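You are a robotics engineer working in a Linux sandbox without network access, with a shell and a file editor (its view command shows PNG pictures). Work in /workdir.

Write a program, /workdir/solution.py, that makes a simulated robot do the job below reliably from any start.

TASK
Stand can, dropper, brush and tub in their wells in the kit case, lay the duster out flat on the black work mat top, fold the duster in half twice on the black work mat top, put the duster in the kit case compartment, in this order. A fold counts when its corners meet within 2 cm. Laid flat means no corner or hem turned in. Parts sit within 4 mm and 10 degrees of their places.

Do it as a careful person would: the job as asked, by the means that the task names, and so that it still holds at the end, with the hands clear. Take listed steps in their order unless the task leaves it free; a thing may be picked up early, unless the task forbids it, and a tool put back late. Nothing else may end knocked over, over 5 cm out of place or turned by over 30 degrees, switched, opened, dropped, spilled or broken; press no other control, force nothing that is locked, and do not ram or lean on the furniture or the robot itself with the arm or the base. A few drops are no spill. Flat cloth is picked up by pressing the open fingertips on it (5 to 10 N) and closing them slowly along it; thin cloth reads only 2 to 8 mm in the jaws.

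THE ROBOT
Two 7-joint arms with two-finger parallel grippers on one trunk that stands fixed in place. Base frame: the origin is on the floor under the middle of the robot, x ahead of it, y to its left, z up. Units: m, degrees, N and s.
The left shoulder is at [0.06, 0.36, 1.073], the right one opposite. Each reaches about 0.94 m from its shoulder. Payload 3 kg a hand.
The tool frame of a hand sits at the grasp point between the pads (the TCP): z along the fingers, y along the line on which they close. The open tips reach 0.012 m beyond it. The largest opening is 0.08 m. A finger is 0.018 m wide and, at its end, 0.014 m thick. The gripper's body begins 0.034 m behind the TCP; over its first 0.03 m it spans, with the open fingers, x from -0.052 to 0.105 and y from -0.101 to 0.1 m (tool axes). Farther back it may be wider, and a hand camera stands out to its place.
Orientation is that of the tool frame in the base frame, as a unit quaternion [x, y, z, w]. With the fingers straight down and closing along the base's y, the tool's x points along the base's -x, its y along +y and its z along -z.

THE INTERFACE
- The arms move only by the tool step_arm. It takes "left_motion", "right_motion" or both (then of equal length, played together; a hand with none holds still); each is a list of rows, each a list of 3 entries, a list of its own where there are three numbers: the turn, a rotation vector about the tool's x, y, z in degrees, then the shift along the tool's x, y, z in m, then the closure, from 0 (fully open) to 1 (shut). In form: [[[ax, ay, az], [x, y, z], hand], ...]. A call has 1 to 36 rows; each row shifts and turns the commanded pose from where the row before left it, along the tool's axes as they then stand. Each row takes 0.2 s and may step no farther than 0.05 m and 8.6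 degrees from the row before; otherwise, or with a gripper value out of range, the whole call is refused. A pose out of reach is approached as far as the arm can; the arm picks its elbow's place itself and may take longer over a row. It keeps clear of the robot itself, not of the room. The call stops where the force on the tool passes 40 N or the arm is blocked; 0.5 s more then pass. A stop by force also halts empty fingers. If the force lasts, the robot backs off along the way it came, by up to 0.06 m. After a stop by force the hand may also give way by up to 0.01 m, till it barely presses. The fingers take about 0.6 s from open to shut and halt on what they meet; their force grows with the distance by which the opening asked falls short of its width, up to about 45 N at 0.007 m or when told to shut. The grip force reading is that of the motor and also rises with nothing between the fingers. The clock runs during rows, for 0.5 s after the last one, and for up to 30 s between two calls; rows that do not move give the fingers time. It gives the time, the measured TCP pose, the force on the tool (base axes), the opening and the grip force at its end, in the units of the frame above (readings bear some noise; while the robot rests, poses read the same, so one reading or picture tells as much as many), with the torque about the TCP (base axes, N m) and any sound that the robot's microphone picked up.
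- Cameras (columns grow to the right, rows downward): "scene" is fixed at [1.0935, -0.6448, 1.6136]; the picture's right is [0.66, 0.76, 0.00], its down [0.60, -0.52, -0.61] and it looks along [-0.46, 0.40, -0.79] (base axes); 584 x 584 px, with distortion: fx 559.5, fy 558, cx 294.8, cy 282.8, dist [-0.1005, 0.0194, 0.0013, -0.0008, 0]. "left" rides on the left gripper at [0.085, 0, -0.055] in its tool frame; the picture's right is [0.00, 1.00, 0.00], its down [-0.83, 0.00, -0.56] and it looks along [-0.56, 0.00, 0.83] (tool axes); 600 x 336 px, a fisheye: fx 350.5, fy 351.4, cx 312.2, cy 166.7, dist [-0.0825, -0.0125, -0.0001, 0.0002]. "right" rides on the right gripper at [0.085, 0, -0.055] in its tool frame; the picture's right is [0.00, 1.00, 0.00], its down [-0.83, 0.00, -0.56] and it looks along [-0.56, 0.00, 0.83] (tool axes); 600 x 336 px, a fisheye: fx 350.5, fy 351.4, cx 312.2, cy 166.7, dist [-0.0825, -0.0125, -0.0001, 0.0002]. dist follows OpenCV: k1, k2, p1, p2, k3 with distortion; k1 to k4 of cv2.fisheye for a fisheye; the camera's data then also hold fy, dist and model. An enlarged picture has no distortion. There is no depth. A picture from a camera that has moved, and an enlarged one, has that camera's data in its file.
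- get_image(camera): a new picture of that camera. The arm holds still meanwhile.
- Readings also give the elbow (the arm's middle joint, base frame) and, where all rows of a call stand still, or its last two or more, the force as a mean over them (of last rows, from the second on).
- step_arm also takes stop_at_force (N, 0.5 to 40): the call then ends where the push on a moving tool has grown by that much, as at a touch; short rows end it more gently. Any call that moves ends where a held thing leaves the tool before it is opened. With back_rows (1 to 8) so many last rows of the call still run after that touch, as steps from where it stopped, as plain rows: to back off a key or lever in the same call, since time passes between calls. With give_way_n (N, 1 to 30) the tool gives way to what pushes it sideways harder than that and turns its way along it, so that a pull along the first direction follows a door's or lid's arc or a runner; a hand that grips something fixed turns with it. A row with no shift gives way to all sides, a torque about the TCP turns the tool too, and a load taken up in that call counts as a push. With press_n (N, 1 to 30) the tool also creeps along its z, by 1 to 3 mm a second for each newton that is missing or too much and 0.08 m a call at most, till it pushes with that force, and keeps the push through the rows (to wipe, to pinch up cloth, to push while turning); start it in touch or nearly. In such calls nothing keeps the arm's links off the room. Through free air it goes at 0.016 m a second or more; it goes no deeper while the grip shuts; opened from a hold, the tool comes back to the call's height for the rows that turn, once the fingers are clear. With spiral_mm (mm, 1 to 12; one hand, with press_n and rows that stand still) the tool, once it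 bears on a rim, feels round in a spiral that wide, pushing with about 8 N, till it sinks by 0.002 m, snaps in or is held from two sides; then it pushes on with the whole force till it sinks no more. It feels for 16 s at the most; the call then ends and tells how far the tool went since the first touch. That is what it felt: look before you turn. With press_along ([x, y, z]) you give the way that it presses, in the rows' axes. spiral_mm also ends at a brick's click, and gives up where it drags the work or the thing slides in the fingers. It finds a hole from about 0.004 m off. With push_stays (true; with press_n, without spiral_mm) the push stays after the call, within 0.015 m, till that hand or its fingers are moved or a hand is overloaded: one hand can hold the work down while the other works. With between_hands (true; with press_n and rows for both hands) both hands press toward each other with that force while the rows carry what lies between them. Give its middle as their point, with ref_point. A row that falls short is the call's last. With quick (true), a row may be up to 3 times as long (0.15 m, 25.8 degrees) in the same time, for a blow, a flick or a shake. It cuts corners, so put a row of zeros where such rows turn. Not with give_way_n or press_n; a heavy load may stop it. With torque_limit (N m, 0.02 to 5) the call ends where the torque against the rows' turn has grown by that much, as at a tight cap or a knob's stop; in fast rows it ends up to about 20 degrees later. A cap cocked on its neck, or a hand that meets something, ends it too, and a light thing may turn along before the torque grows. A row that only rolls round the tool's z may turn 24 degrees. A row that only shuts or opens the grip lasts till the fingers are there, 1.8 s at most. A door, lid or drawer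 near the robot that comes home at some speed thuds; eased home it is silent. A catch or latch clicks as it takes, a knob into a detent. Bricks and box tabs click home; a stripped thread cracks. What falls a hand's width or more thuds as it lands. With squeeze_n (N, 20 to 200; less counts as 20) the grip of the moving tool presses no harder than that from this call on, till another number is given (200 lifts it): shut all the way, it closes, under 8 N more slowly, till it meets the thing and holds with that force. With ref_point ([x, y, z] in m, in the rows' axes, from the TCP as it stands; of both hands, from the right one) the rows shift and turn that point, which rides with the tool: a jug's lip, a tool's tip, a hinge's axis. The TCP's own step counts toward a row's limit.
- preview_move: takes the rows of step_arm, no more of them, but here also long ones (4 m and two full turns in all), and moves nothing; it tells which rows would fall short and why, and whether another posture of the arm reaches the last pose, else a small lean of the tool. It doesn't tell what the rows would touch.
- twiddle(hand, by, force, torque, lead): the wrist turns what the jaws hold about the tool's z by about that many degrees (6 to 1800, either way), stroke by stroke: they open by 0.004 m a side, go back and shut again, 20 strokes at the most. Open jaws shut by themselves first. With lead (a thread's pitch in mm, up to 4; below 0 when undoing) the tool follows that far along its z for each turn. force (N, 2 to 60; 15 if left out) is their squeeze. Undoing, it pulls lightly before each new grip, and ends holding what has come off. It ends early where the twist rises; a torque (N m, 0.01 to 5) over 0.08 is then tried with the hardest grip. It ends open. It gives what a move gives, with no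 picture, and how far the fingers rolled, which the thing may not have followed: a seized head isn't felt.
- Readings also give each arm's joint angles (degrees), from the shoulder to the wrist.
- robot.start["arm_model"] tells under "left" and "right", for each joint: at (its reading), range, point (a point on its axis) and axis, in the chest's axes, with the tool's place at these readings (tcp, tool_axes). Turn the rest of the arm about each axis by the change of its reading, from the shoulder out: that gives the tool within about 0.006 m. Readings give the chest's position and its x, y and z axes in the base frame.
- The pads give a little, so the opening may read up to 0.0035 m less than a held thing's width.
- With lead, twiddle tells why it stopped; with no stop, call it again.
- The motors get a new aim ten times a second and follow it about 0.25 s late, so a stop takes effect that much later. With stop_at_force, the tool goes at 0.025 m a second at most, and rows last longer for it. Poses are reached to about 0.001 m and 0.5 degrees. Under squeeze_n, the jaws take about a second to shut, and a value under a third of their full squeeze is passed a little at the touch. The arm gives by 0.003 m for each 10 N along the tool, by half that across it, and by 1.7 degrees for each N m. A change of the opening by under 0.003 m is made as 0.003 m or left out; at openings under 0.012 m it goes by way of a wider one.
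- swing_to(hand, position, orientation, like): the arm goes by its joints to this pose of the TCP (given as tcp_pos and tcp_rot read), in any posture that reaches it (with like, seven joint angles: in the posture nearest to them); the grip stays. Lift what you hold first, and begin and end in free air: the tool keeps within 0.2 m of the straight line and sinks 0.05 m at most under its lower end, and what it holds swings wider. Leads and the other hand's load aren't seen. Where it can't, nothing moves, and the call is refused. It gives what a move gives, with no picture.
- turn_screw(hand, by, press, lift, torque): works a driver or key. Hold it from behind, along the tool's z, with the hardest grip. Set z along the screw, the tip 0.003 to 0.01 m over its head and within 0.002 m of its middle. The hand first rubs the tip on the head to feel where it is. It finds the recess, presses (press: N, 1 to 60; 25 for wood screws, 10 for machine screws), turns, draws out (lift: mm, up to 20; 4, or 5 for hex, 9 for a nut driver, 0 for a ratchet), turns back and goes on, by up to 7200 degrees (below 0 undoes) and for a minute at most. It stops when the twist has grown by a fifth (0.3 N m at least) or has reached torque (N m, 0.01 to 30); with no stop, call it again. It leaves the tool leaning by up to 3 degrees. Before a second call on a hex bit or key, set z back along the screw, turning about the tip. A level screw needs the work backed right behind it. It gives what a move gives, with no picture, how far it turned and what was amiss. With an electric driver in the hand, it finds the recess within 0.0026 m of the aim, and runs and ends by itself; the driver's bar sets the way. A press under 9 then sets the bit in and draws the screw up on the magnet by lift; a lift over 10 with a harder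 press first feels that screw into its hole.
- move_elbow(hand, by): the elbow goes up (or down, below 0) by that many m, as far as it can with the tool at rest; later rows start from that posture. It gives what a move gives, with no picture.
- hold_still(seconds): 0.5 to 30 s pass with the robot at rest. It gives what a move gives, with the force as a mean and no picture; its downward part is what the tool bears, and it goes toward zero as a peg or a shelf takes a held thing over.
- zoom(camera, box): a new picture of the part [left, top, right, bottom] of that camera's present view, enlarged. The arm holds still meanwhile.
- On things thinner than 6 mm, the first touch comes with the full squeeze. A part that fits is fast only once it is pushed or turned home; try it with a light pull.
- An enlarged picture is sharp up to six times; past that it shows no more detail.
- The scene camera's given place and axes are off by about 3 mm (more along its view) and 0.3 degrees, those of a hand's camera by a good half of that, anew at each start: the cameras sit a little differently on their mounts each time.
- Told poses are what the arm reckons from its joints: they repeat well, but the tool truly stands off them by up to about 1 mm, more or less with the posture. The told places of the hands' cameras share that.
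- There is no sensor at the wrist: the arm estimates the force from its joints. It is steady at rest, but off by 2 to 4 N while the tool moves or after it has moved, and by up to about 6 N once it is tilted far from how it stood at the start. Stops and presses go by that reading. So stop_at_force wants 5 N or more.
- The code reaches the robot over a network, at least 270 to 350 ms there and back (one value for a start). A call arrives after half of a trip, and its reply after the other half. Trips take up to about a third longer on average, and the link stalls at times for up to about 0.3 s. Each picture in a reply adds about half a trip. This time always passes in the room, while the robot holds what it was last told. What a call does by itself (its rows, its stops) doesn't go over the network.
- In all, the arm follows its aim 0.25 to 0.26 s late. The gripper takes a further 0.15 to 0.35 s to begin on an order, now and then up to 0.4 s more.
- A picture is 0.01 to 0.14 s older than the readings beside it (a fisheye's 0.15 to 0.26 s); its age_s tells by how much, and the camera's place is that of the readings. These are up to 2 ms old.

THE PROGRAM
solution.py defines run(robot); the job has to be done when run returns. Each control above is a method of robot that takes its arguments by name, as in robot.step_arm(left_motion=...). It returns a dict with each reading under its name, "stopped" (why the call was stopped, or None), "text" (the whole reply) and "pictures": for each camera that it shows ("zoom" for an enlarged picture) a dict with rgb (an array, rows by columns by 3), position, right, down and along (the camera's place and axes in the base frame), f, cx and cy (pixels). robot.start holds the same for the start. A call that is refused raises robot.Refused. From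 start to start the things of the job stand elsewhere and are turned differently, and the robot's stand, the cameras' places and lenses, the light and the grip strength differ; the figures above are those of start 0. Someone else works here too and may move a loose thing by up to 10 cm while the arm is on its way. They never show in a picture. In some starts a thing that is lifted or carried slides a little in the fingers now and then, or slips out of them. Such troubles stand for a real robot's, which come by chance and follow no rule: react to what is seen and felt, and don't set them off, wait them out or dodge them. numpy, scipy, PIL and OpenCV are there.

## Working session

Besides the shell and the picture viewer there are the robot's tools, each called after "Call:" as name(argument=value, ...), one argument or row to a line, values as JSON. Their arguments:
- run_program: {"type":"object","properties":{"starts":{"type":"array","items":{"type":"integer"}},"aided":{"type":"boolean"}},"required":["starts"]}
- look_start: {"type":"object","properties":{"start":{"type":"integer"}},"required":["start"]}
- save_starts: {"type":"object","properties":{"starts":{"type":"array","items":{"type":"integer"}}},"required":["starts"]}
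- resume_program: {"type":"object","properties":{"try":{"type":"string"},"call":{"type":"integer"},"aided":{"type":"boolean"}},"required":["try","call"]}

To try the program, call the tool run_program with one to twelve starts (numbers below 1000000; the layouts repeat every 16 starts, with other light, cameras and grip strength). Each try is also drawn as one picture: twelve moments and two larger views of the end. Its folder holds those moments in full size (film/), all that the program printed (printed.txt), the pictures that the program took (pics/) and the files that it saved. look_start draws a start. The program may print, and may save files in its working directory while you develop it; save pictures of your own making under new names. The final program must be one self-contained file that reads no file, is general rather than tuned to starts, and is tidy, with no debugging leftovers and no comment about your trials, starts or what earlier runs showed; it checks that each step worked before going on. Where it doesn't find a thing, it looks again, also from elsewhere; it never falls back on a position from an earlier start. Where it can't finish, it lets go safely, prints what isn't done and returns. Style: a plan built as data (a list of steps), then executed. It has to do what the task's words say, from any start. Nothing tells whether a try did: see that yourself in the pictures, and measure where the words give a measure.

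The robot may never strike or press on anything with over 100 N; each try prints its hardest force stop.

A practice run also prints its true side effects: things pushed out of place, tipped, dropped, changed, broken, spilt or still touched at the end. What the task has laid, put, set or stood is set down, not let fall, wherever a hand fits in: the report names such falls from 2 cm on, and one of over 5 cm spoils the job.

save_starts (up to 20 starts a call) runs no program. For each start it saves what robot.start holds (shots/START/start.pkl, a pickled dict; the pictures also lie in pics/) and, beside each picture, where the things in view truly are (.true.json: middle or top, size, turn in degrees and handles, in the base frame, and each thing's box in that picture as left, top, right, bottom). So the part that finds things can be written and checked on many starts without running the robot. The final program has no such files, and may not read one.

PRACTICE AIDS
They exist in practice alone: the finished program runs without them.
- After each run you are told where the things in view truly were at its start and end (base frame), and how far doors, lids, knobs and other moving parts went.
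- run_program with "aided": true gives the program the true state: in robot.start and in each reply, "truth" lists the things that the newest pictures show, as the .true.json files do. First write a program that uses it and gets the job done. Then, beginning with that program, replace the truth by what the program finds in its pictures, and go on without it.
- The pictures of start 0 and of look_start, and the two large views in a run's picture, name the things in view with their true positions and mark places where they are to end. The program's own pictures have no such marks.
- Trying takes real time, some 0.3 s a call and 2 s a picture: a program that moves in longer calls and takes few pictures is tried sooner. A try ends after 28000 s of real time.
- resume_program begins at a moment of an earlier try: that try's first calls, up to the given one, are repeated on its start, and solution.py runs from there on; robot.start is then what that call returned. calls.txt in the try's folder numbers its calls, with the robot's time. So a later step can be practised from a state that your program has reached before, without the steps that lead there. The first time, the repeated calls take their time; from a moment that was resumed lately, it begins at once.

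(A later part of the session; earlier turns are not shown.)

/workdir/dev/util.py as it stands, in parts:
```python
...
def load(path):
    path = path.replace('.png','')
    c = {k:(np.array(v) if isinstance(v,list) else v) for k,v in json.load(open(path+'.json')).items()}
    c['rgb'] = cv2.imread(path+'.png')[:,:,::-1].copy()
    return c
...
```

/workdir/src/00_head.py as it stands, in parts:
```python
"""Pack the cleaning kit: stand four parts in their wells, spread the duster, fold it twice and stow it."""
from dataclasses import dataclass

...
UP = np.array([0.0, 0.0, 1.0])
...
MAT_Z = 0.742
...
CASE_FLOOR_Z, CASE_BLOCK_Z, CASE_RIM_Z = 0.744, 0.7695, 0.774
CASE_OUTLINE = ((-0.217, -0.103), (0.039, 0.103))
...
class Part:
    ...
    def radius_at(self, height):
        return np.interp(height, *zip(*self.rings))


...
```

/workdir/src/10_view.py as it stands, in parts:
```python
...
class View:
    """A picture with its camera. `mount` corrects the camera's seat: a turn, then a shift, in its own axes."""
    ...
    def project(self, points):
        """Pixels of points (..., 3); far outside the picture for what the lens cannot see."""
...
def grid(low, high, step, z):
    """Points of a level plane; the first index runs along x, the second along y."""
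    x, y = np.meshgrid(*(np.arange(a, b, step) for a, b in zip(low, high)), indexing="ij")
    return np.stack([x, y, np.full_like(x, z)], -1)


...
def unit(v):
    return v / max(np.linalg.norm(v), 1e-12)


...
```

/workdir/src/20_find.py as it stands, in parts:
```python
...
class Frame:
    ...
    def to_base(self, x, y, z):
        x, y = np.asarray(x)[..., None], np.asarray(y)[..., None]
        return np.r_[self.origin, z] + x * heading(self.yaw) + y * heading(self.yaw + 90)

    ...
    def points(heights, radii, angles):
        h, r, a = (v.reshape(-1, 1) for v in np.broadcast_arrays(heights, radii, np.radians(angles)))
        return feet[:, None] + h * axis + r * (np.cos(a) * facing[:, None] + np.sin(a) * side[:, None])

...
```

```bash
cd /workdir; cat dev/base.py dev/util.py dev/lib.py dev/show.sh dev/mont.py
```

```text
import numpy as np, cv2
from scipy.spatial.transform import Rotation as Rot

DOWN = Rot.from_quat([0, 1, 0, 0])
def down(yaw=0.0, pitch=0.0, roll=0.0):
    return Rot.from_euler('z', yaw, degrees=True) * Rot.from_euler('y', pitch, degrees=True) * Rot.from_euler('x', roll, degrees=True) * DOWN

class Rig:
    def __init__(s, robot):
        s.r = robot
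        s.last = robot.start
        s.grip = {h: float(np.clip(1 - robot.start[h + '_width'] / 0.08, 0, 1)) for h in ('left', 'right')}
        for h in s.grip:
            if s.grip[h] > 0.85: s.grip[h] = 1.0
    def pose(s, h):
        return np.array(s.last[h + '_tcp_pos'], float), Rot.from_quat(s.last[h + '_tcp_rot'])
    def rows(s, h, poses):
        p, R = s.pose(h)
        out = []
        for q, Q, g in poses:
            out.append([[float(v) for v in (R.inv() * Q).as_rotvec(degrees=True)], [float(v) for v in R.inv().apply(q - p)], float(g)])
            p, R = q, Q
        return out
    def play(s, paths, **kw):
        n = len(next(iter(paths.values())))
        for i in range(0, n, 36):
            s.last = s.r.step_arm(**{h + '_motion': s.rows(h, P[i:i + 36]) for h, P in paths.items()}, **kw)
            for h, P in paths.items(): s.grip[h] = P[min(i + 35, n - 1)][2]
            if s.last['stopped']:
                print('stopped', s.last['stopped']); break
        return s.last
    def move(s, step=0.04, nmin=1, left=None, right=None, **kw):
        goals = {h: g for h, g in (('left', left), ('right', right)) if g is not None}
        n = nmin; info = {}
        for h, g in goals.items():
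            p, R = s.pose(h)
            q = p if g[0] is None else np.array(g[0], float)
            Q = R if len(g) < 2 or g[1] is None else g[1]
            c = s.grip[h] if len(g) < 3 else g[2]
            rv = (R.inv() * Q).as_rotvec()
            n = max(n, int(np.ceil(np.linalg.norm(q - p) / step)), int(np.ceil(np.degrees(np.linalg.norm(rv)) / 8)))
            info[h] = p, R, q, rv, c
        return s.play({h: [(p + (q - p) * t, R * Rot.from_rotvec(rv * t), c) for t in np.arange(1, n + 1) / n] for h, (p, R, q, rv, c) in info.items()}, **kw)
    def pic(s, cam):
        s.last = r = s.r.get_image(camera=cam)
        return r['pictures'][cam]

def project(cam, P):
    P = np.atleast_2d(np.asarray(P, float)) - cam['position']
    x, y, z = P @ cam['right'], P @ cam['down'], P @ cam['along']
    z = np.maximum(z, 1e-6)
    a, b = x / z, y / z
    k = cam.get('dist')
    if k is not None:
        r2 = a * a + b * b
        if cam.get('model') == 'fisheye':
            r = np.sqrt(r2) + 1e-12; t = np.arctan(r); t2 = t * t
            s = t * (1 + t2 * (k[0] + t2 * (k[1] + t2 * (k[2] + t2 * k[3])))) / r
            a, b = a * s, b * s
        else:
            s = 1 + r2 * (k[0] + r2 * (k[1] + r2 * k[4]))
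            a, b = (a * s + 2 * k[2] * a * b + k[3] * (r2 + 2 * a * a), b * s + k[2] * (r2 + 2 * b * b) + 2 * k[3] * a * b)
    return np.stack([cam['cx'] + cam['f'] * a, cam['cy'] + cam.get('fy', cam['f']) * b], -1)

def zoom_at(robot, name, cam, P, rad):
    c = project(cam, P)[0]
    r = cam['f'] * rad / np.linalg.norm(np.asarray(P) - cam['position'])
    H, W = cam['rgb'].shape[:2]
    r = min(r, H / 2, W / 2)
    c = np.clip(c, r, [W - r, H - r])
    return robot.zoom(camera=name, box=[int(c[0] - r), int(c[1] - r), int(c[0] + r), int(c[1] + r)])['pictures']['zoom']
Rig.pic = lambda s, cam: s.r.get_image(camera=cam)['pictures'][cam]

def brief(r, tag=''):
    print(tag, 't', r['clock'], 'stop', r['stopped'], *[f"\n   {h[0]} {r[h+'_tcp_pos']} F {r[h+'_wrist_force']} w {r[h+'_width']} g {r[h+'_gripper_force']}" for h in ('left', 'right')])
def duster(r):
    for t in r.get('truth', []):
        if t['name'] == 'duster':
            print('   duster', t['own_corners'], 'open', t['lies_open'], 'top', t['top_z'], {k: v for k, v in t.items() if k not in ('own_corners', 'lies_open', 'top_z', 'name', 'corners')})
            return np.array(t['own_corners'])
_S = {}
def shot(robot, P, rad):
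    S = robot.start["pictures"].get("scene") or _S.get(0)
    if S is None:
        S = _S[0] = robot.get_image(camera='scene')['pictures']['scene']
    c = project(S, P)[0]
    r = S['f'] * rad / np.linalg.norm(np.asarray(P) - S['position'])
    H, W = S['rgb'].shape[:2]
    r = min(r, H / 2, W / 2)
    c = np.clip(c, r, [W - r, H - r])
    res = robot.zoom(camera='scene', box=[int(c[0] - r), int(c[1] - r), int(c[0] + r), int(c[1] + r)])
    return duster(res)
def cl(w): return 1 - w / 0.08
def pinch(g, h, w, force=7, n=12, end=1.0):
    p, R = g.pose(h)
    brief(g.move(**{h: (p - [0, 0, 0.05], R, cl(w))}, step=0.005, stop_at_force=5), 'touch')
    p, R = g.pose(h)
    cs = [cl(w)] * 3 + list(np.linspace(cl(w), end, n)) + [end] * 3
    brief(g.play({h: [(p, R, c) for c in cs]}, press_n=force), 'pinch')
def both(g, keys, dt=0.015, **kw):
    """keys: list of (lpos, lrot, rpos, rrot[, grip])"""
    cur = {h: g.pose(h) for h in ('left', 'right')}
    paths = {'left': [], 'right': []}
    gr = dict(g.grip)
    for k in keys:
        goal = {'left': (np.array(k[0], float), k[1]), 'right': (np.array(k[2], float), k[3])}
        n = 1
        for h in cur:
            n = max(n, int(np.ceil(np.linalg.norm(goal[h][0] - cur[h][0]) / dt)), int(np.ceil(np.degrees((cur[h][1].inv() * goal[h][1]).magnitude()) / 7)))
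        for h in cur:
            p, R = cur[h]; q, Q = goal[h]; rv = (R.inv() * Q).as_rotvec()
            paths[h] += [(p + (q - p) * t, R * Rot.from_rotvec(rv * t), k[4] if len(k) > 4 else gr[h]) for t in np.arange(1, n + 1) / n]
        cur = goal
    return g.play(paths, **kw)
def tilt(base, pitch=0.0, roll=0.0):
    """pitch>0: fingers point forward (+x); roll>0: fingers point to +y"""
    return Rot.from_euler('y', -pitch, degrees=True) * Rot.from_euler('x', roll, degrees=True) * down(base)
def look(g, h):
    r = g.r.get_image(camera=h)
    return duster(r)
def pinch2(g, hs, w, force=7, n=8, end=1.0):
    paths = {}
    for h in hs:
        p, R = g.pose(h)
        cs = [cl(w[h])] * 4 + list(np.linspace(cl(w[h]), end, n)) + [end] * 2
        paths[h] = [(p, R, c) for c in cs]
    brief(g.play(paths, press_n=force), 'pinch')
import json, numpy as np, cv2, sys
sys.path.insert(0,'/workdir/dev')
from base import project
def load(path):
    path = path.replace('.png','')
    c = {k:(np.array(v) if isinstance(v,list) else v) for k,v in json.load(open(path+'.json')).items()}
    c['rgb'] = cv2.imread(path+'.png')[:,:,::-1].copy()
    return c
def plane(cam, o, u, v, nu, nv, px, grid=0.01):
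    U,V = np.meshgrid(np.arange(nu)*px, np.arange(nv)*px)
    P = np.array(o)+U[...,None]*np.array(u)+V[...,None]*np.array(v)
    q = project(cam,P.reshape(-1,3)).reshape(nv,nu,2).astype(np.float32)
    im = cv2.remap(cam['rgb'],q[...,0],q[...,1],cv2.INTER_LINEAR)
    if grid:
        s=int(round(grid/px)); im[::s,::3]=(255,0,255); im[::3,::s]=(255,0,255)
    return im
def save(p,im): cv2.imwrite(p,np.ascontiguousarray(im[:,:,::-1]))
import pickle
def data(run):
    T, log = pickle.load(open(f'/workdir/runs/{run}/data.pkl','rb'))
    for e in log:
        for k in ('cam','zoom'):
            if k in e: e[k]['rgb'] = cv2.imdecode(e[k].pop('png'), 1)
    return T, log
def tile(ims, cols, w):
    ims=[cv2.resize(i,(w,int(w*i.shape[0]/i.shape[1])),interpolation=cv2.INTER_AREA) for i in ims]
    rows=[]
    for k in range(0,len(ims),cols):
        r=ims[k:k+cols]; h=max(i.shape[0] for i in r); m=np.zeros((h,w*cols,3),np.uint8)
        for j,i in enumerate(r): m[:i.shape[0],j*w:(j+1)*w]=i
        rows.append(m)
    return np.vstack(rows)
import glob, os, time
from util import load, plane, save, data, tile, pickle, json
for f in sorted(glob.glob('/workdir/src/[0-8]*.py')): exec(compile(open(f).read(), f, 'exec'))
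NAMES={'can':'spray can','dropper':'oil dropper','brush':'dusting brush','tub':'swab tub'}
def dots(im, v, P, c=(0,255,255), r=1):
    for q in v.project(np.reshape(P,(-1,3))):
        if q[0]>-100: cv2.circle(im,(int(q[0]*16),int(q[1]*16)),r*16,c,-1,cv2.LINE_AA,4)
    return im
#!/bin/bash
# show.sh RUN cols size [from] [count] [regex]
d=$(ls -d /workdir/runs/$1* | head -1)
python3 /workdir/dev/mont.py /tmp/a.png $2 $3 $(ls $d/pics/*.png | grep -v /000_ | grep -E "${6:-.}" | tail -n +${4:-1} | head -${5:-100})
import sys
from PIL import Image, ImageDraw
import os
out, cols, size = sys.argv[1], int(sys.argv[2]), int(sys.argv[3])
fs = sys.argv[4:]
ims=[Image.open(f).convert('RGB') for f in fs]
ims=[i.resize((size, int(size*i.height/i.width)), Image.LANCZOS) for i in ims]
h=max(i.height for i in ims)
m=Image.new('RGB',(cols*size,h*((len(ims)+cols-1)//cols)))
for k,i in enumerate(ims):
    ImageDraw.Draw(i).text((3,3),os.path.basename(fs[k])[:-4],fill=(255,0,255))
    m.paste(i,((k%cols)*size,(k//cols)*h))
m.save(out)
```

View /workdir/start0/pics/000_scene.png

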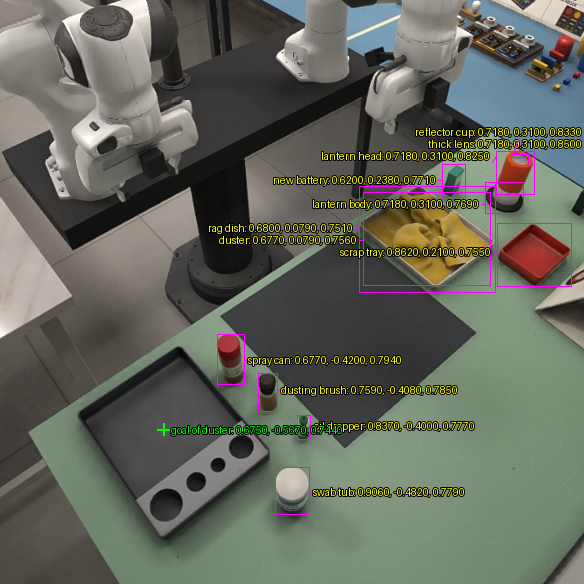

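```bash
cd /workdir; sed -n '/^def run/,$p' solution.py; cat shots/0/pics/*scene*.true.json | head -c 5000; ls runs/006_start4 runs/006_start4/pics; cat runs/006_start4/calls.txt | cut -c1-200
```

```text
def run(robot):
    g = Rig(robot)
    T = {t['name']: t for t in robot.start['truth']}
    c = np.array(T['kit case compartment']['top']); W = c + [0.122, 0, 0.024]
    D = np.array(T['duster']['centre'])
    log = []
    def grab(tag, h, P=None, rad=None):
        r = robot.get_image(camera=h); cam = r['pictures'][h]
        e = dict(tag=tag, hand=h, pos=g.last[h+'_tcp_pos'], rot=g.last[h+'_tcp_rot'], q=g.last[h+'_joint angles'], cam=cam, truth=r['truth'])
        if P is not None: e['zoom'] = zoom_at(robot, h, cam, P, rad)
        for k in ('cam', 'zoom'):
            if k in e: e[k] = dict(e[k]); e[k]['png'] = cv2.imencode('.png', e[k].pop('rgb'))[1]
        log.append(e)
    R = tilt(90, 10)
    RL = tilt(0, -10)
    g.move(right=(eye([0.74, c[1]+0.14, 0.76], R, 0.45, 25), R), left=(eye(D, RL, 0.33, 24), RL))
    grab('survey', 'right'); grab('dish', 'left', D, 0.16)
    for yaw, pit, d in ((90, 20, 0.26), (0, 0, 0.30), (0, 15, 0.22), (-90, 20, 0.26)):
        R = tilt(yaw, pit)
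        g.move(right=(eye(W, R, d), R))
        grab('well', 'right', W, 0.11)
    R = tilt(0, 0)
    g.move(right=([0.6, -0.4, 1.0], R))
    for n in ['spray can','oil dropper','dusting brush','swab tub']:
        p = np.array(T[n]['centre']); R = tilt(0, 35 if p[0] > 0.86 else 15)
        q = np.array([p[0]-0.01, p[1], 0.90])
        g.move(right=(q, R))
        grab(n, 'right', p, 0.07)
    pickle.dump((T, log), open('data.pkl', 'wb'))
{"time_s": 0.0, "things": [{"name": "spray can", "centre": [0.677, -0.42, 0.794], "size": [0.037, 0.037, 0.108], "yaw": 55.0, "tilt": 0, "foot_top_z": [0.74, 0.848], "box": [217, 334, 244, 384]}, {"name": "oil dropper", "centre": [0.837, -0.4, 0.777], "size": [0.021, 0.021, 0.074], "yaw": 15.0, "tilt": 0, "foot_top_z": [0.74, 0.814], "box": [297, 415, 310, 439]}, {"name": "dusting brush", "centre": [0.759, -0.408, 0.785], "size": [0.028, 0.028, 0.091], "yaw": 17.0, "tilt": 0, "foot_top_z": [0.74, 0.831], "box": [258, 373, 277, 411]}, {"name": "swab tub", "centre": [0.906, -0.482, 0.779], "size": [0.047, 0.047, 0.078], "yaw": 120.0, "tilt": 0, "foot_top_z": [0.74, 0.818], "box": [275, 467, 309, 514]}, {"name": "duster", "centre": [0.677, 0.079, 0.756], "corners": [[0.572, -0.01, 0.745], [0.782, -0.013, 0.745], [0.787, 0.168, 0.745], [0.595, 0.172, 0.746]], "top_z": 0.79, "own_corners": [[0.595, 0.172, 0.746], [0.572, -0.01, 0.745], [0.782, -0.013, 0.745], [0.787, 0.168, 0.745]], "lies_open": 0.54, "box": [363, 192, 490, 285]}, {"name": "black work mat top", "top": [0.73, -0.195, 0.742], "size": [0.336, 0.336], "yaw": -90.0}, {"name": "kit case compartment", "top": [0.675, -0.567, 0.744], "size": [0.198, 0.176], "yaw": -90.0}, {"name": "rag dish", "centre": [0.68, 0.079, 0.751], "size": [0.19, 0.22, 0.022], "yaw": -91.0, "tilt": 0, "foot_top_z":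 [0.74, 0.762], "box": [359, 186, 495, 292]}, {"name": "new battery", "centre": [0.62, 0.238, 0.771], "size": [0.035, 0.022, 0.062], "yaw": -82.0, "tilt": 0, "foot_top_z": [0.74, 0.802], "box": [442, 164, 465, 197]}, {"name": "thick lens", "centre": [0.718, 0.31, 0.85], "size": [0.041, 0.041, 0.013], "yaw": -90.0, "tilt": 0, "foot_top_z": [0.844, 0.857], "box": [511, 154, 528, 165]}, {"name": "reflector cup", "centre": [0.718, 0.31, 0.833], "size": [0.047, 0.047, 0.03], "yaw": -90.0, "tilt": 0, "foot_top_z": [0.818, 0.848], "box": [511, 157, 528, 165]}, {"name": "lantern head", "centre": [0.718, 0.31, 0.825], "size": [0.057, 0.057, 0.072], "yaw": -90.0, "tilt": 0, "foot_top_z": [0.788, 0.861], "box": [496, 151, 534, 194]}, {"name": "lantern body", "centre": [0.718, 0.31, 0.769], "size": [0.084, 0.084, 0.058], "yaw": -90.0, "tilt": 0, "foot_top_z": [0.74, 0.798], "box": [485, 182, 523, 213]}, {"name": "scrap tray", "centre": [0.862, 0.21, 0.755], "size": [0.12, 0.1, 0.03], "yaw": -90.0, "tilt": 0, "foot_top_z": [0.74, 0.77], "box": [497, 223, 571, 286]}]}runs/006_start4:
calls.txt
film
film.png
pics
printed.txt
solution.py

runs/006_start4/pics:
000_left.json
000_left.png
000_right.json
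000_right.png
000_scene.json
000_scene.png
008_left.json
008_left.png
009_right.json
009_right.png
012_zoom.json
012_zoom.png
014_zoom.json
014_zoom.png
016_left.json
016_left.png
017_right.json
017_right.png
019_left.json
019_left.png
020_right.json
020_right.png
023_left.json
023_left.png
024_right.json
024_right.png
026_left.json
026_left.png
027_right.json
027_right.png
028_zoom.json
028_zoom.png
1 3.3 s step_arm
2 4.7 s step_arm
3 6.5 s step_arm
4 12.3 s step_arm
5 13.9 s step_arm
6 14.2 s get_image
7 14.7 s get_image
8 19.1 s step_arm
9 19.6 s zoom
10 23.9 s step_arm
11 24.3 s zoom
12 24.7 s get_image
13 25.3 s get_image
14 27.3 s step_arm
15 27.7 s get_image
16 28.1 s get_image
17 31.9 s step_arm
18 32.2 s get_image
19 32.6 s get_image
20 34.8 s step_arm
21 35.1 s get_image
22 35.6 s get_image
23 36.0 s zoom
```

```bash
cd /workdir; sed -n '/^def run/,$p' runs/006_start4/solution.py; cat runs/006_start4/printed.txt | tail -30; dev/show.sh 006_start4 4 400
```

```text
def run(robot):
    t0 = time.time()
    g = Rig(robot)
    T = {t['name']: t for t in robot.start['truth']}
    M = np.array(T['black work mat top']['top'])
    A = T['spray can']['centre'][0] > 0.87
    C = duster(robot.start)
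    w = {'right': 0.03, 'left': 0.026}
    pr = C[1] + [0.033, 0.016, 0.0]; pr[2] = 0.762
    pl = C[0] + [0.008, -0.018, 0.0]; pl[2] = 0.764
    RL = tilt(-90, 0, 12); RR = tilt(90, 0, 12)
    g.move(left=([pl[0], pl[1], 0.88], RL, cl(w['left'])), right=([pr[0], pr[1]-0.03, 0.88], RR, cl(w['right'])))
    brief(g.move(left=(pl+[0,0,0.02],), right=(pr+[0,0,0.02],)))
    brief(g.move(left=(pl,), right=(pr,), step=0.01, stop_at_force=6))
    pinch2(g, ['left','right'], w)
    print('real', time.time()-t0)
    g.move(left=(pl+[0.01,0,0.06],), right=(pr+[0.01,0,0.06],), step=0.02)
    look(g,'left'); look(g,'right')
    L = lambda p: tilt(-90, p); R = lambda p: tilt(90, p)
    yl = M[1]+0.135; yr = yl-0.232; x0 = M[0]-0.168
    both(g, [([0.62,pl[1]-0.03,1.0],L(0),[0.62,pl[1]-0.23,1.0],R(0)), ([x0+0.29,yl,1.03],L(35),[x0+0.29,yr,1.03],R(35))], dt=0.035)
    shot(robot, [0.8,-0.12,0.88], 0.25)
    print('real', time.time()-t0)
    keys=[(0.29,0.985,35),(0.20,0.90,20),(0.12,0.84,0),(0.05,0.79,-15)]
    both(g, [([x0+x,yl,z],L(p),[x0+x,yr,z],R(p)) for x,z,p in keys], dt=0.025)
    shot(robot, [0.73,-0.12,0.78], 0.22); look(g,'left'); look(g,'right')
    both(g, [([x0+x,yl,z],L(p),[x0+x,yr,z],R(p)) for x,z,p in [(0.045,0.775,-15),(0.06,0.762,0)]], dt=0.01)
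    look(g,'left'); look(g,'right')
    paths={}
    for h in ('left','right'):
        p,Q = g.pose(h)
        paths[h]=[(p,Q,1.0)]*3+[(p-[ww/2,0,0],Q,cl(ww)) for ww in np.linspace(0.012,0.05,8)]+[(p-[0.025+d,0,0],Q,cl(0.05)) for d in (0.004,0.008,0.012)]
    brief(g.play(paths, press_n=5 if A else 3))
    look(g,'left'); look(g,'right')
    brief(both(g, [([x0+0.02,yl,0.80],L(0),[x0+0.02,yr,0.80],R(0)),([x0,yl+0.03,0.9],L(0),[x0,yr-0.03,0.9],R(0))], dt=0.04))
    look(g,'left'); look(g,'right')
    C = shot(robot, [0.73,-0.12,0.75], 0.22)
    print('real', time.time()-t0)
   l [0.6, 0.2218, 0.7844] F [-0.2, 0.4, 0.4] w 0.0264 g 0.1 
   r [0.5978, 0.0742, 0.7831] F [0.3, -0.3, 0.7] w 0.0305 g 0.1
 t 6.5 stop None 
   l [0.5997, 0.2215, 0.7636] F [0.5, -0.4, 1.5] w 0.0264 g 0.0 
   r [0.5965, 0.0738, 0.7611] F [1.2, -1.1, -0.4] w 0.0305 g 0.0
pinch t 12.3 stop None 
   l [0.6008, 0.223, 0.759] F [0.0, 0.3, 7.0] w 0.0086 g 13.8 
   r [0.5975, 0.0755, 0.7593] F [0.8, -0.2, 6.0] w 0.0017 g 23.7
real 43.2507643699646
   duster [[0.595, 0.239, 0.802], [0.587, 0.06, 0.79], [0.775, 0.051, 0.745], [0.784, 0.231, 0.745]] open 0.52 top 0.828 {'centre': [0.67, 0.142, 0.767]}
   duster [[0.595, 0.239, 0.802], [0.587, 0.06, 0.79], [0.775, 0.051, 0.745], [0.784, 0.231, 0.745]] open 0.52 top 0.828 {'centre': [0.67, 0.142, 0.767]}
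   duster [[0.856, 0.003, 1.003], [0.849, -0.258, 0.999], [0.871, -0.252, 0.81], [0.862, 0.009, 0.825]] open 0.13 top 1.035 {'centre': [0.868, -0.129, 0.937]}
real 81.12805581092834
   duster [[0.59, -0.006, 0.759], [0.584, -0.259, 0.768], [0.819, -0.248, 0.75], [0.798, 0.017, 0.743]] open 0.85 top 0.795 {'centre': [0.688, -0.126, 0.753]}
   duster [[0.59, -0.006, 0.759], [0.585, -0.259, 0.768], [0.819, -0.248, 0.75], [0.798, 0.017, 0.743]] open 0.85 top 0.795 {'centre': [0.688, -0.126, 0.753]}
   duster [[0.59, -0.006, 0.759], [0.585, -0.259, 0.768], [0.819, -0.248, 0.75], [0.798, 0.017, 0.743]] open 0.85 top 0.795 {'centre': [0.688, -0.126, 0.753]}
   duster [[0.603, 0.0, 0.751], [0.6, -0.26, 0.743], [0.819, -0.248, 0.751], [0.798, 0.017, 0.743]] open 0.83 top 0.768 {'centre': [0.691, -0.127, 0.745]}
   duster [[0.603, 0.0, 0.751], [0.6, -0.26, 0.743], [0.819, -0.248, 0.751], [0.798, 0.017, 0.743]] open 0.83 top 0.768 {'centre': [0.691, -0.127, 0.745]}
 t 31.9 stop None 
   l [0.5859, -0.0107, 0.7556] F [0.2, -0.5, 4.3] w 0.0499 g 0.4 
   r [0.5867, -0.2414, 0.7564] F [1.0, -0.7, 4.2] w 0.0499 g 0.5
   duster [[0.571, -0.002, 0.749], [0.574, -0.263, 0.743], [0.811, -0.251, 0.749], [0.791, 0.016, 0.743]] open 0.88 top 0.766 {'centre': [0.68, -0.128, 0.744]}
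   duster [[0.571, -0.002, 0.749], [0.574, -0.263, 0.743], [0.811, -0.251, 0.749], [0.791, 0.016, 0.743]] open 0.88 top 0.766 {'centre': [0.68, -0.128, 0.744]}
 t 34.8 stop None 
   l [0.5608, 0.0216, 0.8979] F [-0.6, 0.1, 0.3] w 0.0497 g 0.1 
   r [0.5617, -0.2721, 0.8978] F [0.0, 1.7, 0.6] w 0.0499 g 0.0
   duster [[0.571, -0.002, 0.749], [0.57, -0.263, 0.743], [0.811, -0.25, 0.75], [0.79, 0.016, 0.743]] open 0.88 top 0.768 {'centre': [0.679, -0.128, 0.745]}
   duster [[0.571, -0.002, 0.749], [0.57, -0.263, 0.743], [0.811, -0.25, 0.75], [0.79, 0.016, 0.743]] open 0.88 top 0.768 {'centre': [0.679, -0.128, 0.745]}
   duster [[0.571, -0.002, 0.749], [0.57, -0.263, 0.743], [0.811, -0.25, 0.75], [0.79, 0.016, 0.743]] open 0.88 top 0.768 {'centre': [0.679, -0.128, 0.745]}
real 148.24384784698486
```

View /tmp/a.png

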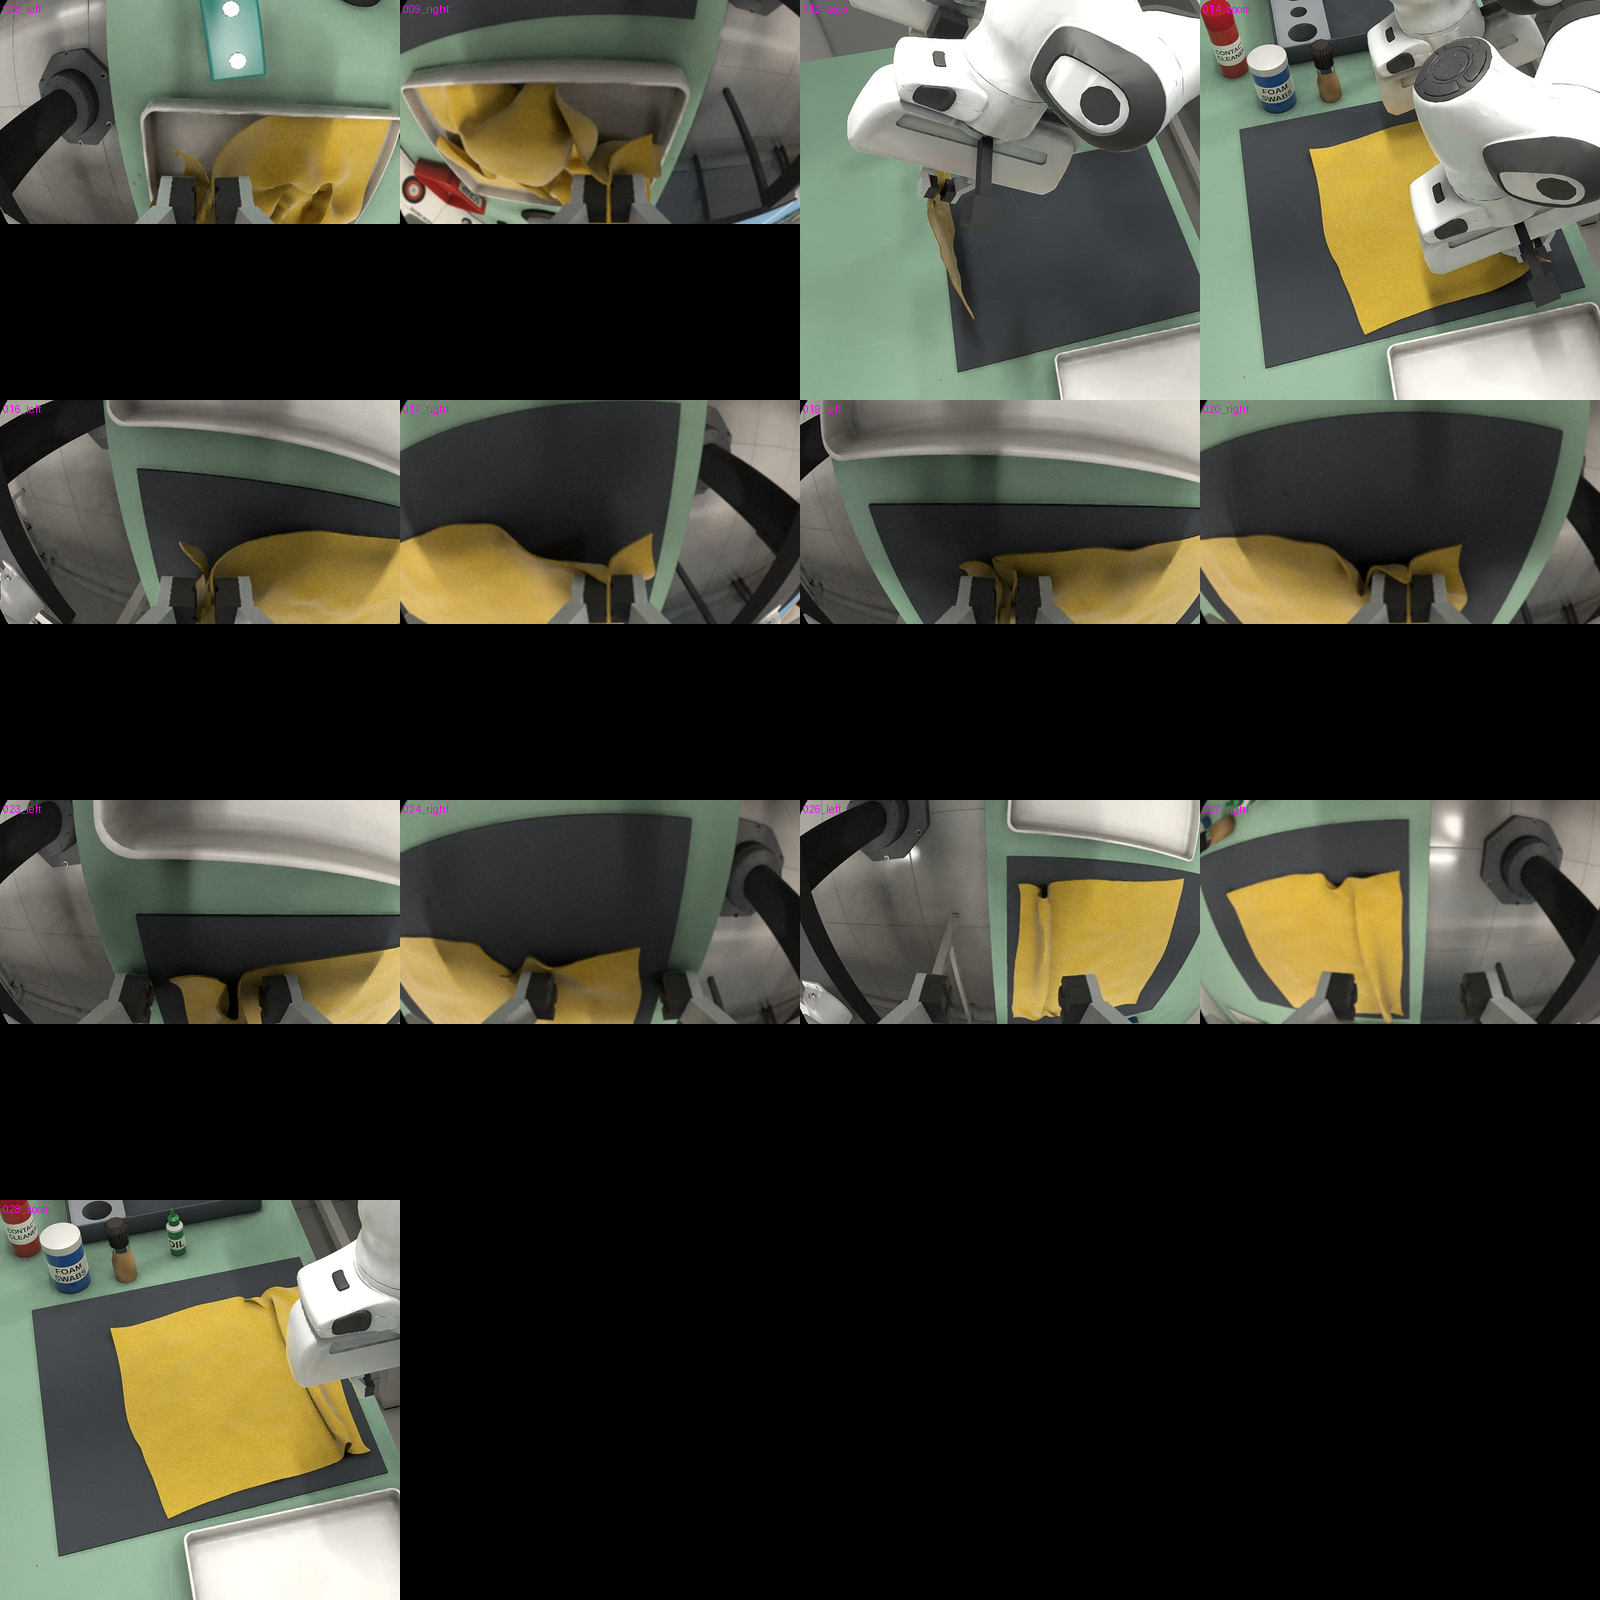

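```bash
cd /workdir; python3 - <<'E'
import pickle
for s in range(16):
    d=pickle.load(open(f'shots/{s}/start.pkl','rb'))
    import json,glob
    T={t['name']:t for t in json.load(open(glob.glob(f'shots/{s}/pics/*scene*.true.json')[0]))['things']}
    print(s,d['left_tcp_pos'],d['left_tcp_rot'][:2],d['right_tcp_pos'],d['right_tcp_rot'][:2],T.get('black work mat top',{}).get('top'),[T[n]['centre'][:2] if n in T else None for n in ('spray can','oil dropper','dusting brush','swab tub')])
print(d.keys()); print({k:v for k,v in d['pictures']['left'].items() if k!='rgb'})
print(d['arm_model']['right'])
E
cat dev/t_find.py; grep -n "def eye" -A4 solution.py
```

```text
0 [0.6239, 0.0221, 1.0487] [0.0, 1.0] [0.405, -0.3738, 0.981] [0.0, 1.0] [0.73, -0.195, 0.742] [[0.677, -0.42], [0.837, -0.4], [0.759, -0.408], [0.906, -0.482]]
1 [0.4818, 0.0626, 1.0133] [-0.001, 1.0] [0.5224, -0.3572, 1.0084] [0.0, 1.0] [0.78, -0.145, 0.742] [[0.773, -0.356], [0.687, -0.364], [0.614, -0.33], [0.942, -0.356]]
2 [0.6808, 0.0296, 0.9835] [0.0, 1.0] [0.4518, -0.406, 1.042] [-0.001, 1.0] [0.73, -0.145, 0.742] [[0.912, -0.381], [0.584, -0.354], [0.648, -0.38], [0.821, -0.34]]
3 [0.6445, 0.1152, 1.0553] [0.0, 1.0] [0.4652, -0.4385, 1.0014] [0.0, 1.0] [0.73, -0.145, 0.742] [[0.933, -0.355], [0.583, -0.359], [0.645, -0.38], [0.722, -0.35]]
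4 [0.4803, 0.0705, 1.0436] [-0.001, 1.0] [0.5146, -0.3783, 0.9925] [-0.001, 1.0] [0.73, -0.145, 0.742] [[0.896, -0.428], [0.709, -0.367], [0.78, -0.343], [0.847, -0.353]]
5 [0.4816, 0.0602, 1.026] [0.0, 1.0] [0.4765, -0.3441, 1.0444] [0.0, 1.0] [0.73, -0.145, 0.742] [[0.881, -0.376], [0.586, -0.354], [0.667, -0.329], [0.732, -0.362]]
6 [0.4816, 0.0583, 1.0034] [0.0, 1.0] [0.4642, -0.3505, 1.0336] [-0.001, 1.0] [0.73, -0.145, 0.742] [[0.936, -0.42], [0.616, -0.37], [0.557, -0.382], [0.767, -0.352]]
7 [0.6814, 0.1326, 1.0326] [0.0, 1.0] [0.5309, -0.4107, 1.0521] [0.0, 1.0] [0.73, -0.145, 0.742] [[0.898, -0.437], [0.555, -0.325], [0.614, -0.372], [0.821, -0.338]]
8 [0.4828, 0.0533, 0.9889] [-0.001, 1.0] [0.4084, -0.3877, 1.0592] [0.0, 1.0] [0.73, -0.145, 0.742] [[0.843, -0.365], [0.934, -0.328], [0.694, -0.348], [0.785, -0.347]]
9 [0.4817, 0.0572, 1.0368] [0.0, 1.0] [0.4173, -0.4657, 1.0459] [0.0, 1.0] [0.73, -0.195, 0.742] [[0.809, -0.418], [0.656, -0.413], [0.703, -0.395], [0.919, -0.41]]
10 [0.674, 0.1319, 1.0718] [0.0, 1.0] [0.3891, -0.3413, 1.0362] [0.002, 1.0] [0.73, -0.145, 0.742] [[0.74, -0.37], [0.909, -0.355], [0.658, -0.367], [0.585, -0.333]]
11 [0.6131, 0.003, 0.9889] [0.0, 1.0] [0.4694, -0.4243, 1.0124] [0.0, 1.0] [0.73, -0.145, 0.742] [[0.803, -0.343], [0.587, -0.369], [0.918, -0.423], [0.673, -0.356]]
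12 [0.4819, 0.0561, 0.9946] [0.0, 1.0] [0.5572, -0.3926, 1.0601] [0.0, 1.0] [0.73, -0.145, 0.742] [[0.794, -0.376], [0.859, -0.375], [0.942, -0.28], [0.664, -0.358]]
13 [0.6095, 0.1083, 1.0389] [0.001, 1.0] [0.5527, -0.4085, 1.0412] [0.0, 1.0] [0.73, -0.145, 0.742] [[0.882, -0.387], [0.614, -0.378], [0.673, -0.355], [0.764, -0.35]]
14 [0.4061, 0.0605, 1.0592] [0.0, 1.0] [0.3781, -0.3574, 1.0527] [0.0, 1.0] [0.73, -0.145, 0.742] [[0.806, -0.336], [0.632, -0.258], [0.631, -0.375], [0.736, -0.351]]
15 [0.5672, 0.0332, 0.9937] [0.0, 1.0] [0.5289, -0.3975, 1.0848] [0.0, 1.0] [0.73, -0.145, 0.742] [[0.836, -0.36], [0.583, -0.36], [0.677, -0.369], [0.757, -0.357]]
dict_keys(['stopped', 'text', 'clock', 'left_tcp_pos', 'left_tcp_rot', 'left_wrist_force', 'left_wrist_torque', 'left_width', 'left_gripper_force', 'left_joint angles', 'left_elbow', 'right_tcp_pos', 'right_tcp_rot', 'right_wrist_force', 'right_wrist_torque', 'right_width', 'right_gripper_force', 'right_joint angles', 'right_elbow', 'chest position', 'chest axes', 'pictures', 'arm_model'])
{'position': array([0.4815, 0.0339, 1.0492]), 'right': array([-7.e-04,  1.e+00,  2.e-04]), 'down': array([8.261e-01, 5.000e-04, 5.635e-01]), 'along': array([ 5.635e-01,  5.000e-04, -8.261e-01]), 'f': 350.5, 'cx': 312.2, 'cy': 166.7, 'fy': 351.4, 'dist': array([-0.0825, -0.0125, -0.0001,  0.0002]), 'model': 'fisheye', 'age_s': 0.211}
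{'at': [-4.15, -13.82, -0.41, 131.85, -0.11, 61.97, -4.51], 'range': [[-164.0, 164.0], [-99.0, 99.0], [-164.0, 164.0], [6.0, 174.0], [-164.0, 164.0], [-33.0, 179.0], [-209.0, 119.0]], 'point': [[0.06, -0.36, 0.0], [0.06, -0.36, 0.0], [-0.0153, -0.3545, 0.3069], [0.0646, -0.3609, 0.3266], [0.4411, -0.3907, 0.2189], [0.4411, -0.3907, 0.2189], [0.5289, -0.3976, 0.1119]], 'axis': [[0.0, 0.0, 1.0], [0.0723, 0.9974, 0.0], [-0.2382, 0.0173, 0.9711], [0.0793, 0.9969, 0.0017], [0.88, -0.0692, -0.47], [0.0784, 0.9969, 0.0], [-0.0001, 0.0, -1.0]], 'slides': [False, False, False, False, False, False, False], 'tcp': [0.5289, -0.3976, 0.0119], 'tool_axes': [[-1.0, -0.0002, 0.0001], [-0.0002, 1.0, 0.0], [-0.0001, 0.0, -1.0]]}
from lib import *
import lib
def fp(v,p,c,r,tr):
    lib.SCORE=0; f=find_part(v,p,c,r)
    return f, f"{'None' if f is None else ((f[:2]-tr[:2])*1e3).round().astype(int)}{lib.SCORE:.2f}"
for s in range(16):
    v=View(pickle.load(open(f'../shots/{s}/start.pkl','rb'))['pictures']['scene'])
    T={t['name']:t for t in json.load(open(f'../shots/{s}/pics/000_scene.true.json'))['things']}
    t0=time.time(); c=np.array(T['kit case compartment']['top'][:2])+[0.124,0]
    print(s, *[fp(v,p,c,0.4,T[NAMES[p.name]]['centre'])[1] for p in PARTS], round(time.time()-t0,1))
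for run in sorted(os.listdir('../runs')):
    if not run.startswith('007'): continue
    T,log=data(run); c0=np.array(T['kit case compartment']['top'])[:2]+[0.124,0]
    V=[View(e['zoom']) for e in log if e['tag']=='well']
    case,mount,q=fit_wells(V,Frame(c0,0))
    sv=View(log[0]['cam'],mount)
    for p in PARTS:
        tr=np.array(T[NAMES[p.name]]['centre'][:2])+case.origin-c0
        s1=fp(sv,p,c0,0.4,tr)[1]
        e=[e for e in log if e['tag']==NAMES[p.name]][0]
        v=View(e['cam'],mount); f2,s2=fp(v,p,tr,0.12,tr); z=View(e['zoom'],mount)
        if f2 is None: print(run[9:],p.name,s1,s2); continue
        f3,a,q=fit_part(z,p,f2,UP)
        f4,a4,q4=fit_part(z,p,f3,UP,(0.003,)*3,0.05)
        print(run[9:],p.name, s1,s2, ((f3-np.r_[tr,0.74])*1e3).round(1), round(q,2), '|',((f4-f3)*1e3).round(1),np.degrees(a4[:2]).round(1), round(q4,2))
129:def eye(T, R, d, a=28):
130-    a = np.radians(a)
131-    return np.array(T) - R.apply(np.array([0.085, 0, -0.055]) + d * np.array([-np.sin(a), 0, np.cos(a)]))
132-def run(robot):
133-    g = Rig(robot)
```

```bash
cd /workdir; sed -i '/global SCORE/d' src/20_find.py
sed -i 's/^from dataclasses import dataclass$/from dataclasses import dataclass, replace/' src/00_head.py
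cat > src/30_arms.py <<'E'


# ---------------------------------------------------------------- the arms

class Trouble(Exception):
    """A step did not go as planned."""


DOWN = Rotation.from_quat([0, 1, 0, 0])
FULL_OPENING = 0.08
SHOULDERS = {"left": np.array([0.06, 0.36, 1.073]), "right": np.array([0.06, -0.36, 1.073])}
LENS = np.array([0.085, 0.0, -0.055])       # a hand camera's place in the tool frame


@dataclass(frozen=True, eq=False)
class Pose:
    """A hand's pose. At yaw 0 the jaws close along y; `lean` tilts the fingers toward +x and +y (degrees)."""
    at: np.ndarray
    yaw: float
    lean: tuple = (0.0, 0.0)
    opening: float = 0.0

    @property
    def turn(self):
        tilt = Rotation.from_rotvec(np.cross([*self.lean[:2], 0.0], UP), degrees=True)
        return tilt * Rotation.from_euler("z", self.yaw, degrees=True) * DOWN

    @property
    def pointing(self):
        return self.turn.apply(UP)

    def turned_to(self, turn):
        """This pose with another orientation, its yaw counted on from the present one."""
        pointing = turn.apply(UP)
        lean = unit(pointing[:2]) * np.degrees(np.arccos(np.clip(-pointing[2], -1, 1)))
        extra = (turn.inv() * replace(self, lean=lean).turn).as_rotvec(degrees=True)[2]
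        return replace(self, yaw=self.yaw + extra, lean=lean)

    def shifted(self, by):
        return replace(self, at=self.at + np.asarray(by, float))

    def raised_to(self, z):
        return replace(self, at=np.r_[self.at[:2], z])

    def opened(self, opening):
        return replace(self, opening=opening)

    def toward(self, other, share):
        def mix(a, b):
            return np.add(a, share * np.subtract(b, a))
        return Pose(mix(self.at, other.at), mix(self.yaw, other.yaw), mix(self.lean[:2], other.lean[:2]),
                    mix(self.opening, other.opening))

    def degrees_to(self, other):
        return np.linalg.norm([other.yaw - self.yaw, *np.subtract(other.lean[:2], self.lean[:2])])


def looking_at(target, distance, yaw, lean=(0.0, 0.0), opening=FULL_OPENING):
    """The pose whose camera has a target at that distance, in the part of its picture free of the fingers."""
    pose = Pose(np.asarray(target, float), yaw, lean, opening)
    sight = np.array([-np.sin(np.radians(28)), 0.0, np.cos(np.radians(28))])
    return pose.shifted(-pose.turn.apply(LENS + distance * sight))


def reach_left(hand, pose):
    """How much farther the arm could stretch at a pose."""
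    pointing = pose.pointing
    to_shoulder = SHOULDERS[hand] - (pose.at - 0.207 * pointing)
    along = to_shoulder @ pointing
    return 0.708 - np.hypot(along, np.linalg.norm(to_shoulder - along * pointing) - 0.088)


class Arms:
    """Moves the hands through poses and keeps their last readings."""

    def __init__(self, robot):
        self.robot = robot
        self.pose = {hand: Pose(np.zeros(3), 0.0, opening=robot.start[hand + "_width"]) for hand in SHOULDERS}
        self.read(robot.start)

    def read(self, reply):
        self.reply = reply
        for hand, pose in self.pose.items():
            pose = pose.turned_to(Rotation.from_quat(reply[hand + "_tcp_rot"]))
            self.pose[hand] = replace(pose, at=np.array(reply[hand + "_tcp_pos"], float))

    def width(self, hand):
        return self.reply[hand + "_width"]

    def rows(self, hand, poses):
        rows = []
        for a, b in zip([self.pose[hand], *poses], poses):
            back = a.turn.inv()
            rows.append([(back * b.turn).as_rotvec(degrees=True).tolist(), back.apply(b.at - a.at).tolist(),
                         float(np.clip(1 - b.opening / FULL_OPENING, 0, 1))])
        return rows

    def between(self, ways, step, degrees):
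        """Fill in poses so that no row is longer than `step` or turns more than `degrees`."""
        filled = {hand: [self.pose[hand]] for hand in ways}
        for goals in zip(*ways.values()):
            legs = [(poses[-1], goal) for poses, goal in zip(filled.values(), goals)]
            count = int(max(max(np.linalg.norm(b.at - a.at) / step, a.degrees_to(b) / degrees) for a, b in legs)) + 1
            for poses, (a, b) in zip(filled.values(), legs):
                poses += [a.toward(b, (k + 1) / count) for k in range(count)]
        return {hand: poses[1:] for hand, poses in filled.items()}

    def play(self, ways, step=0.04, **options):
        """Lead each hand through its list of poses; tells why the motion was stopped, if it was."""
        filled = self.between(ways, step, 7.5)
        for first in range(0, len(next(iter(filled.values()))), 36):
            batch = {hand: poses[first:first + 36] for hand, poses in filled.items()}
            reply = self.robot.step_arm(**{hand + "_motion": self.rows(hand, poses) for hand, poses in batch.items()},
                                        **options)
            self.pose.update({hand: poses[-1] for hand, poses in batch.items()})
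            self.read(reply)
            if reply["stopped"]:
                return reply["stopped"]
            for hand, poses in batch.items():
                if "press_n" not in options and np.linalg.norm(self.pose[hand].at - poses[-1].at) > 0.008:
                    return f"the {hand} arm fell short"
        return None

    def move(self, ways, step=0.04, **options):
        """As `play`, where nothing should stop the hands."""
        stopped = self.play(ways, step, **options)
        if stopped:
            raise Trouble(stopped)

    def can_follow(self, hand, poses):
        rows = self.rows(hand, self.between({hand: poses}, 1.0, 45)[hand])
        return not any("fall short" in key for key in self.robot.preview_move(**{hand + "_motion": rows}))


class Eyes:
    """Takes pictures, with each camera's seat as far as it is known."""

    def __init__(self, robot, arms):
        self.robot, self.arms = robot, arms
        self.first = robot.start["pictures"]
        self.first_pose = dict(arms.pose)
        self.mount = {camera: None for camera in self.first}

    def look(self, camera):
        return View(self.robot.get_image(camera=camera)["pictures"][camera], self.mount[camera])

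    def lens(self, camera):
        """The camera as it stands now, without a new picture."""
        picture = dict(self.first[camera])
        if camera in SHOULDERS:
            then, now = self.first_pose[camera], self.arms.pose[camera]
            turn = now.turn * then.turn.inv()
            picture.update({axis: turn.apply(picture[axis]) for axis in ("right", "down", "along")},
                           position=now.at + turn.apply(picture["position"] - then.at))
        return View(picture)

    def zoom(self, camera, target, radius):
        """An enlarged picture of what lies within a radius of a target."""
        lens = self.lens(camera)
        size = np.array(lens.rgb.shape[1::-1])
        half = min(lens.focal[0] * radius / np.linalg.norm(target - lens.origin), size.min() / 2)
        middle = np.clip(lens.project(target), half, size - half)
        box = [int(v) for v in (*(middle - half), *(middle + half))]
        return View(self.robot.zoom(camera=camera, box=box)["pictures"]["zoom"], self.mount[camera])


# ---------------------------------------------------------------- keeping clear

def hand_boxes(opening):
    """The hand as boxes (low corner, high corner) in the tool frame."""
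    boxes = [((-.022, -.102, -.060), (.022, .102, -.034)), ((-.032, -.102, -.126), (.032, .102, -.060)),
             ((-.052, -.022, -.110), (0.0, .022, -.050)), ((.073, -.016, -.090), (.114, .016, -.046)),
             ((.030, -.012, -.110), (.090, .012, -.070)), ((-.050, -.050, -.250), (.050, .050, -.110))]
    for back, front, thickness in ((-.005, .012, .016), (-.020, -.005, .021), (-.034, -.020, .026)):
        inner, outer = opening / 2, opening / 2 + thickness
        boxes += [((-.0105, inner, back), (.0105, outer, front)), ((-.0105, -outer, back), (.0105, -inner, front))]
    return np.array(boxes)


def clearance(pose, points):
    """The gap between the hand and the nearest of the points, or the table."""
    boxes, turn = hand_boxes(pose.opening), pose.turn.as_matrix()
    middles, halves = boxes.mean(1), (boxes[:, 1] - boxes[:, 0]) / 2
    gap = pose.at[2] + (middles @ turn[2] - halves @ np.abs(turn[2])).min() - MAT_Z
    local = (points[np.linalg.norm(points - pose.at, axis=1) < 0.2] - pose.at) @ turn
    outside = np.abs(local[:, None] - middles) - halves
    return (np.linalg.norm(np.maximum(outside, 0), axis=-1) + np.minimum(outside.max(-1), 0)).min(initial=gap)


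def part_skin(part, foot, axis=UP):
    """Points all over a part."""
    across = unit(np.cross(axis, [0.3, 0.5, 0.8]))
    spokes = Rotation.from_rotvec(np.outer(np.arange(0, 360, 30), axis), degrees=True).apply(across)
    heights = np.linspace(0, part.height, 11)[:, None, None]
    return np.r_[(foot + heights * axis + part.radius_at(heights) * spokes).reshape(-1, 3), [foot + part.height * axis]]


def case_skin(case):
    """Points all over the top of the case."""
    cells = grid(CASE_OUTLINE[0], np.add(CASE_OUTLINE[1], 0.006), 0.0128, 0).reshape(-1, 3)
    return case.to_base(cells[:, 0], cells[:, 1], CASE_RIM_Z)
E
grep -h "fall short" -r runs/*/printed.txt | head -3 | cut -c1-600
```

```text
{'stopped': None, 'text': 'right hand would fall short: row 1 (row 1: the arm is stretched; short by 0.132 m and 0.0 degrees; no clear posture reaches the last pose from here)', 'right hand would fall short': 'row 1 (row 1: the arm is stretched; short by 0.132 m and 0.0 degrees; no clear posture reaches the last pose from here)', 'truth': [{'name': 'spray can', 'centre': [0.912, -0.381, 0.794], 'size': [0.037, 0.037, 0.108], 'yaw': 56.0, 'tilt': 0, 'foot_top_z': [0.74, 0.848]}, {'name': 'oil dropper', 'centre': [0.584, -0.354, 0.777], 'size': [0.021, 0.021, 0.074], 'yaw': -126.0, 'tilt': 0, 'f
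```

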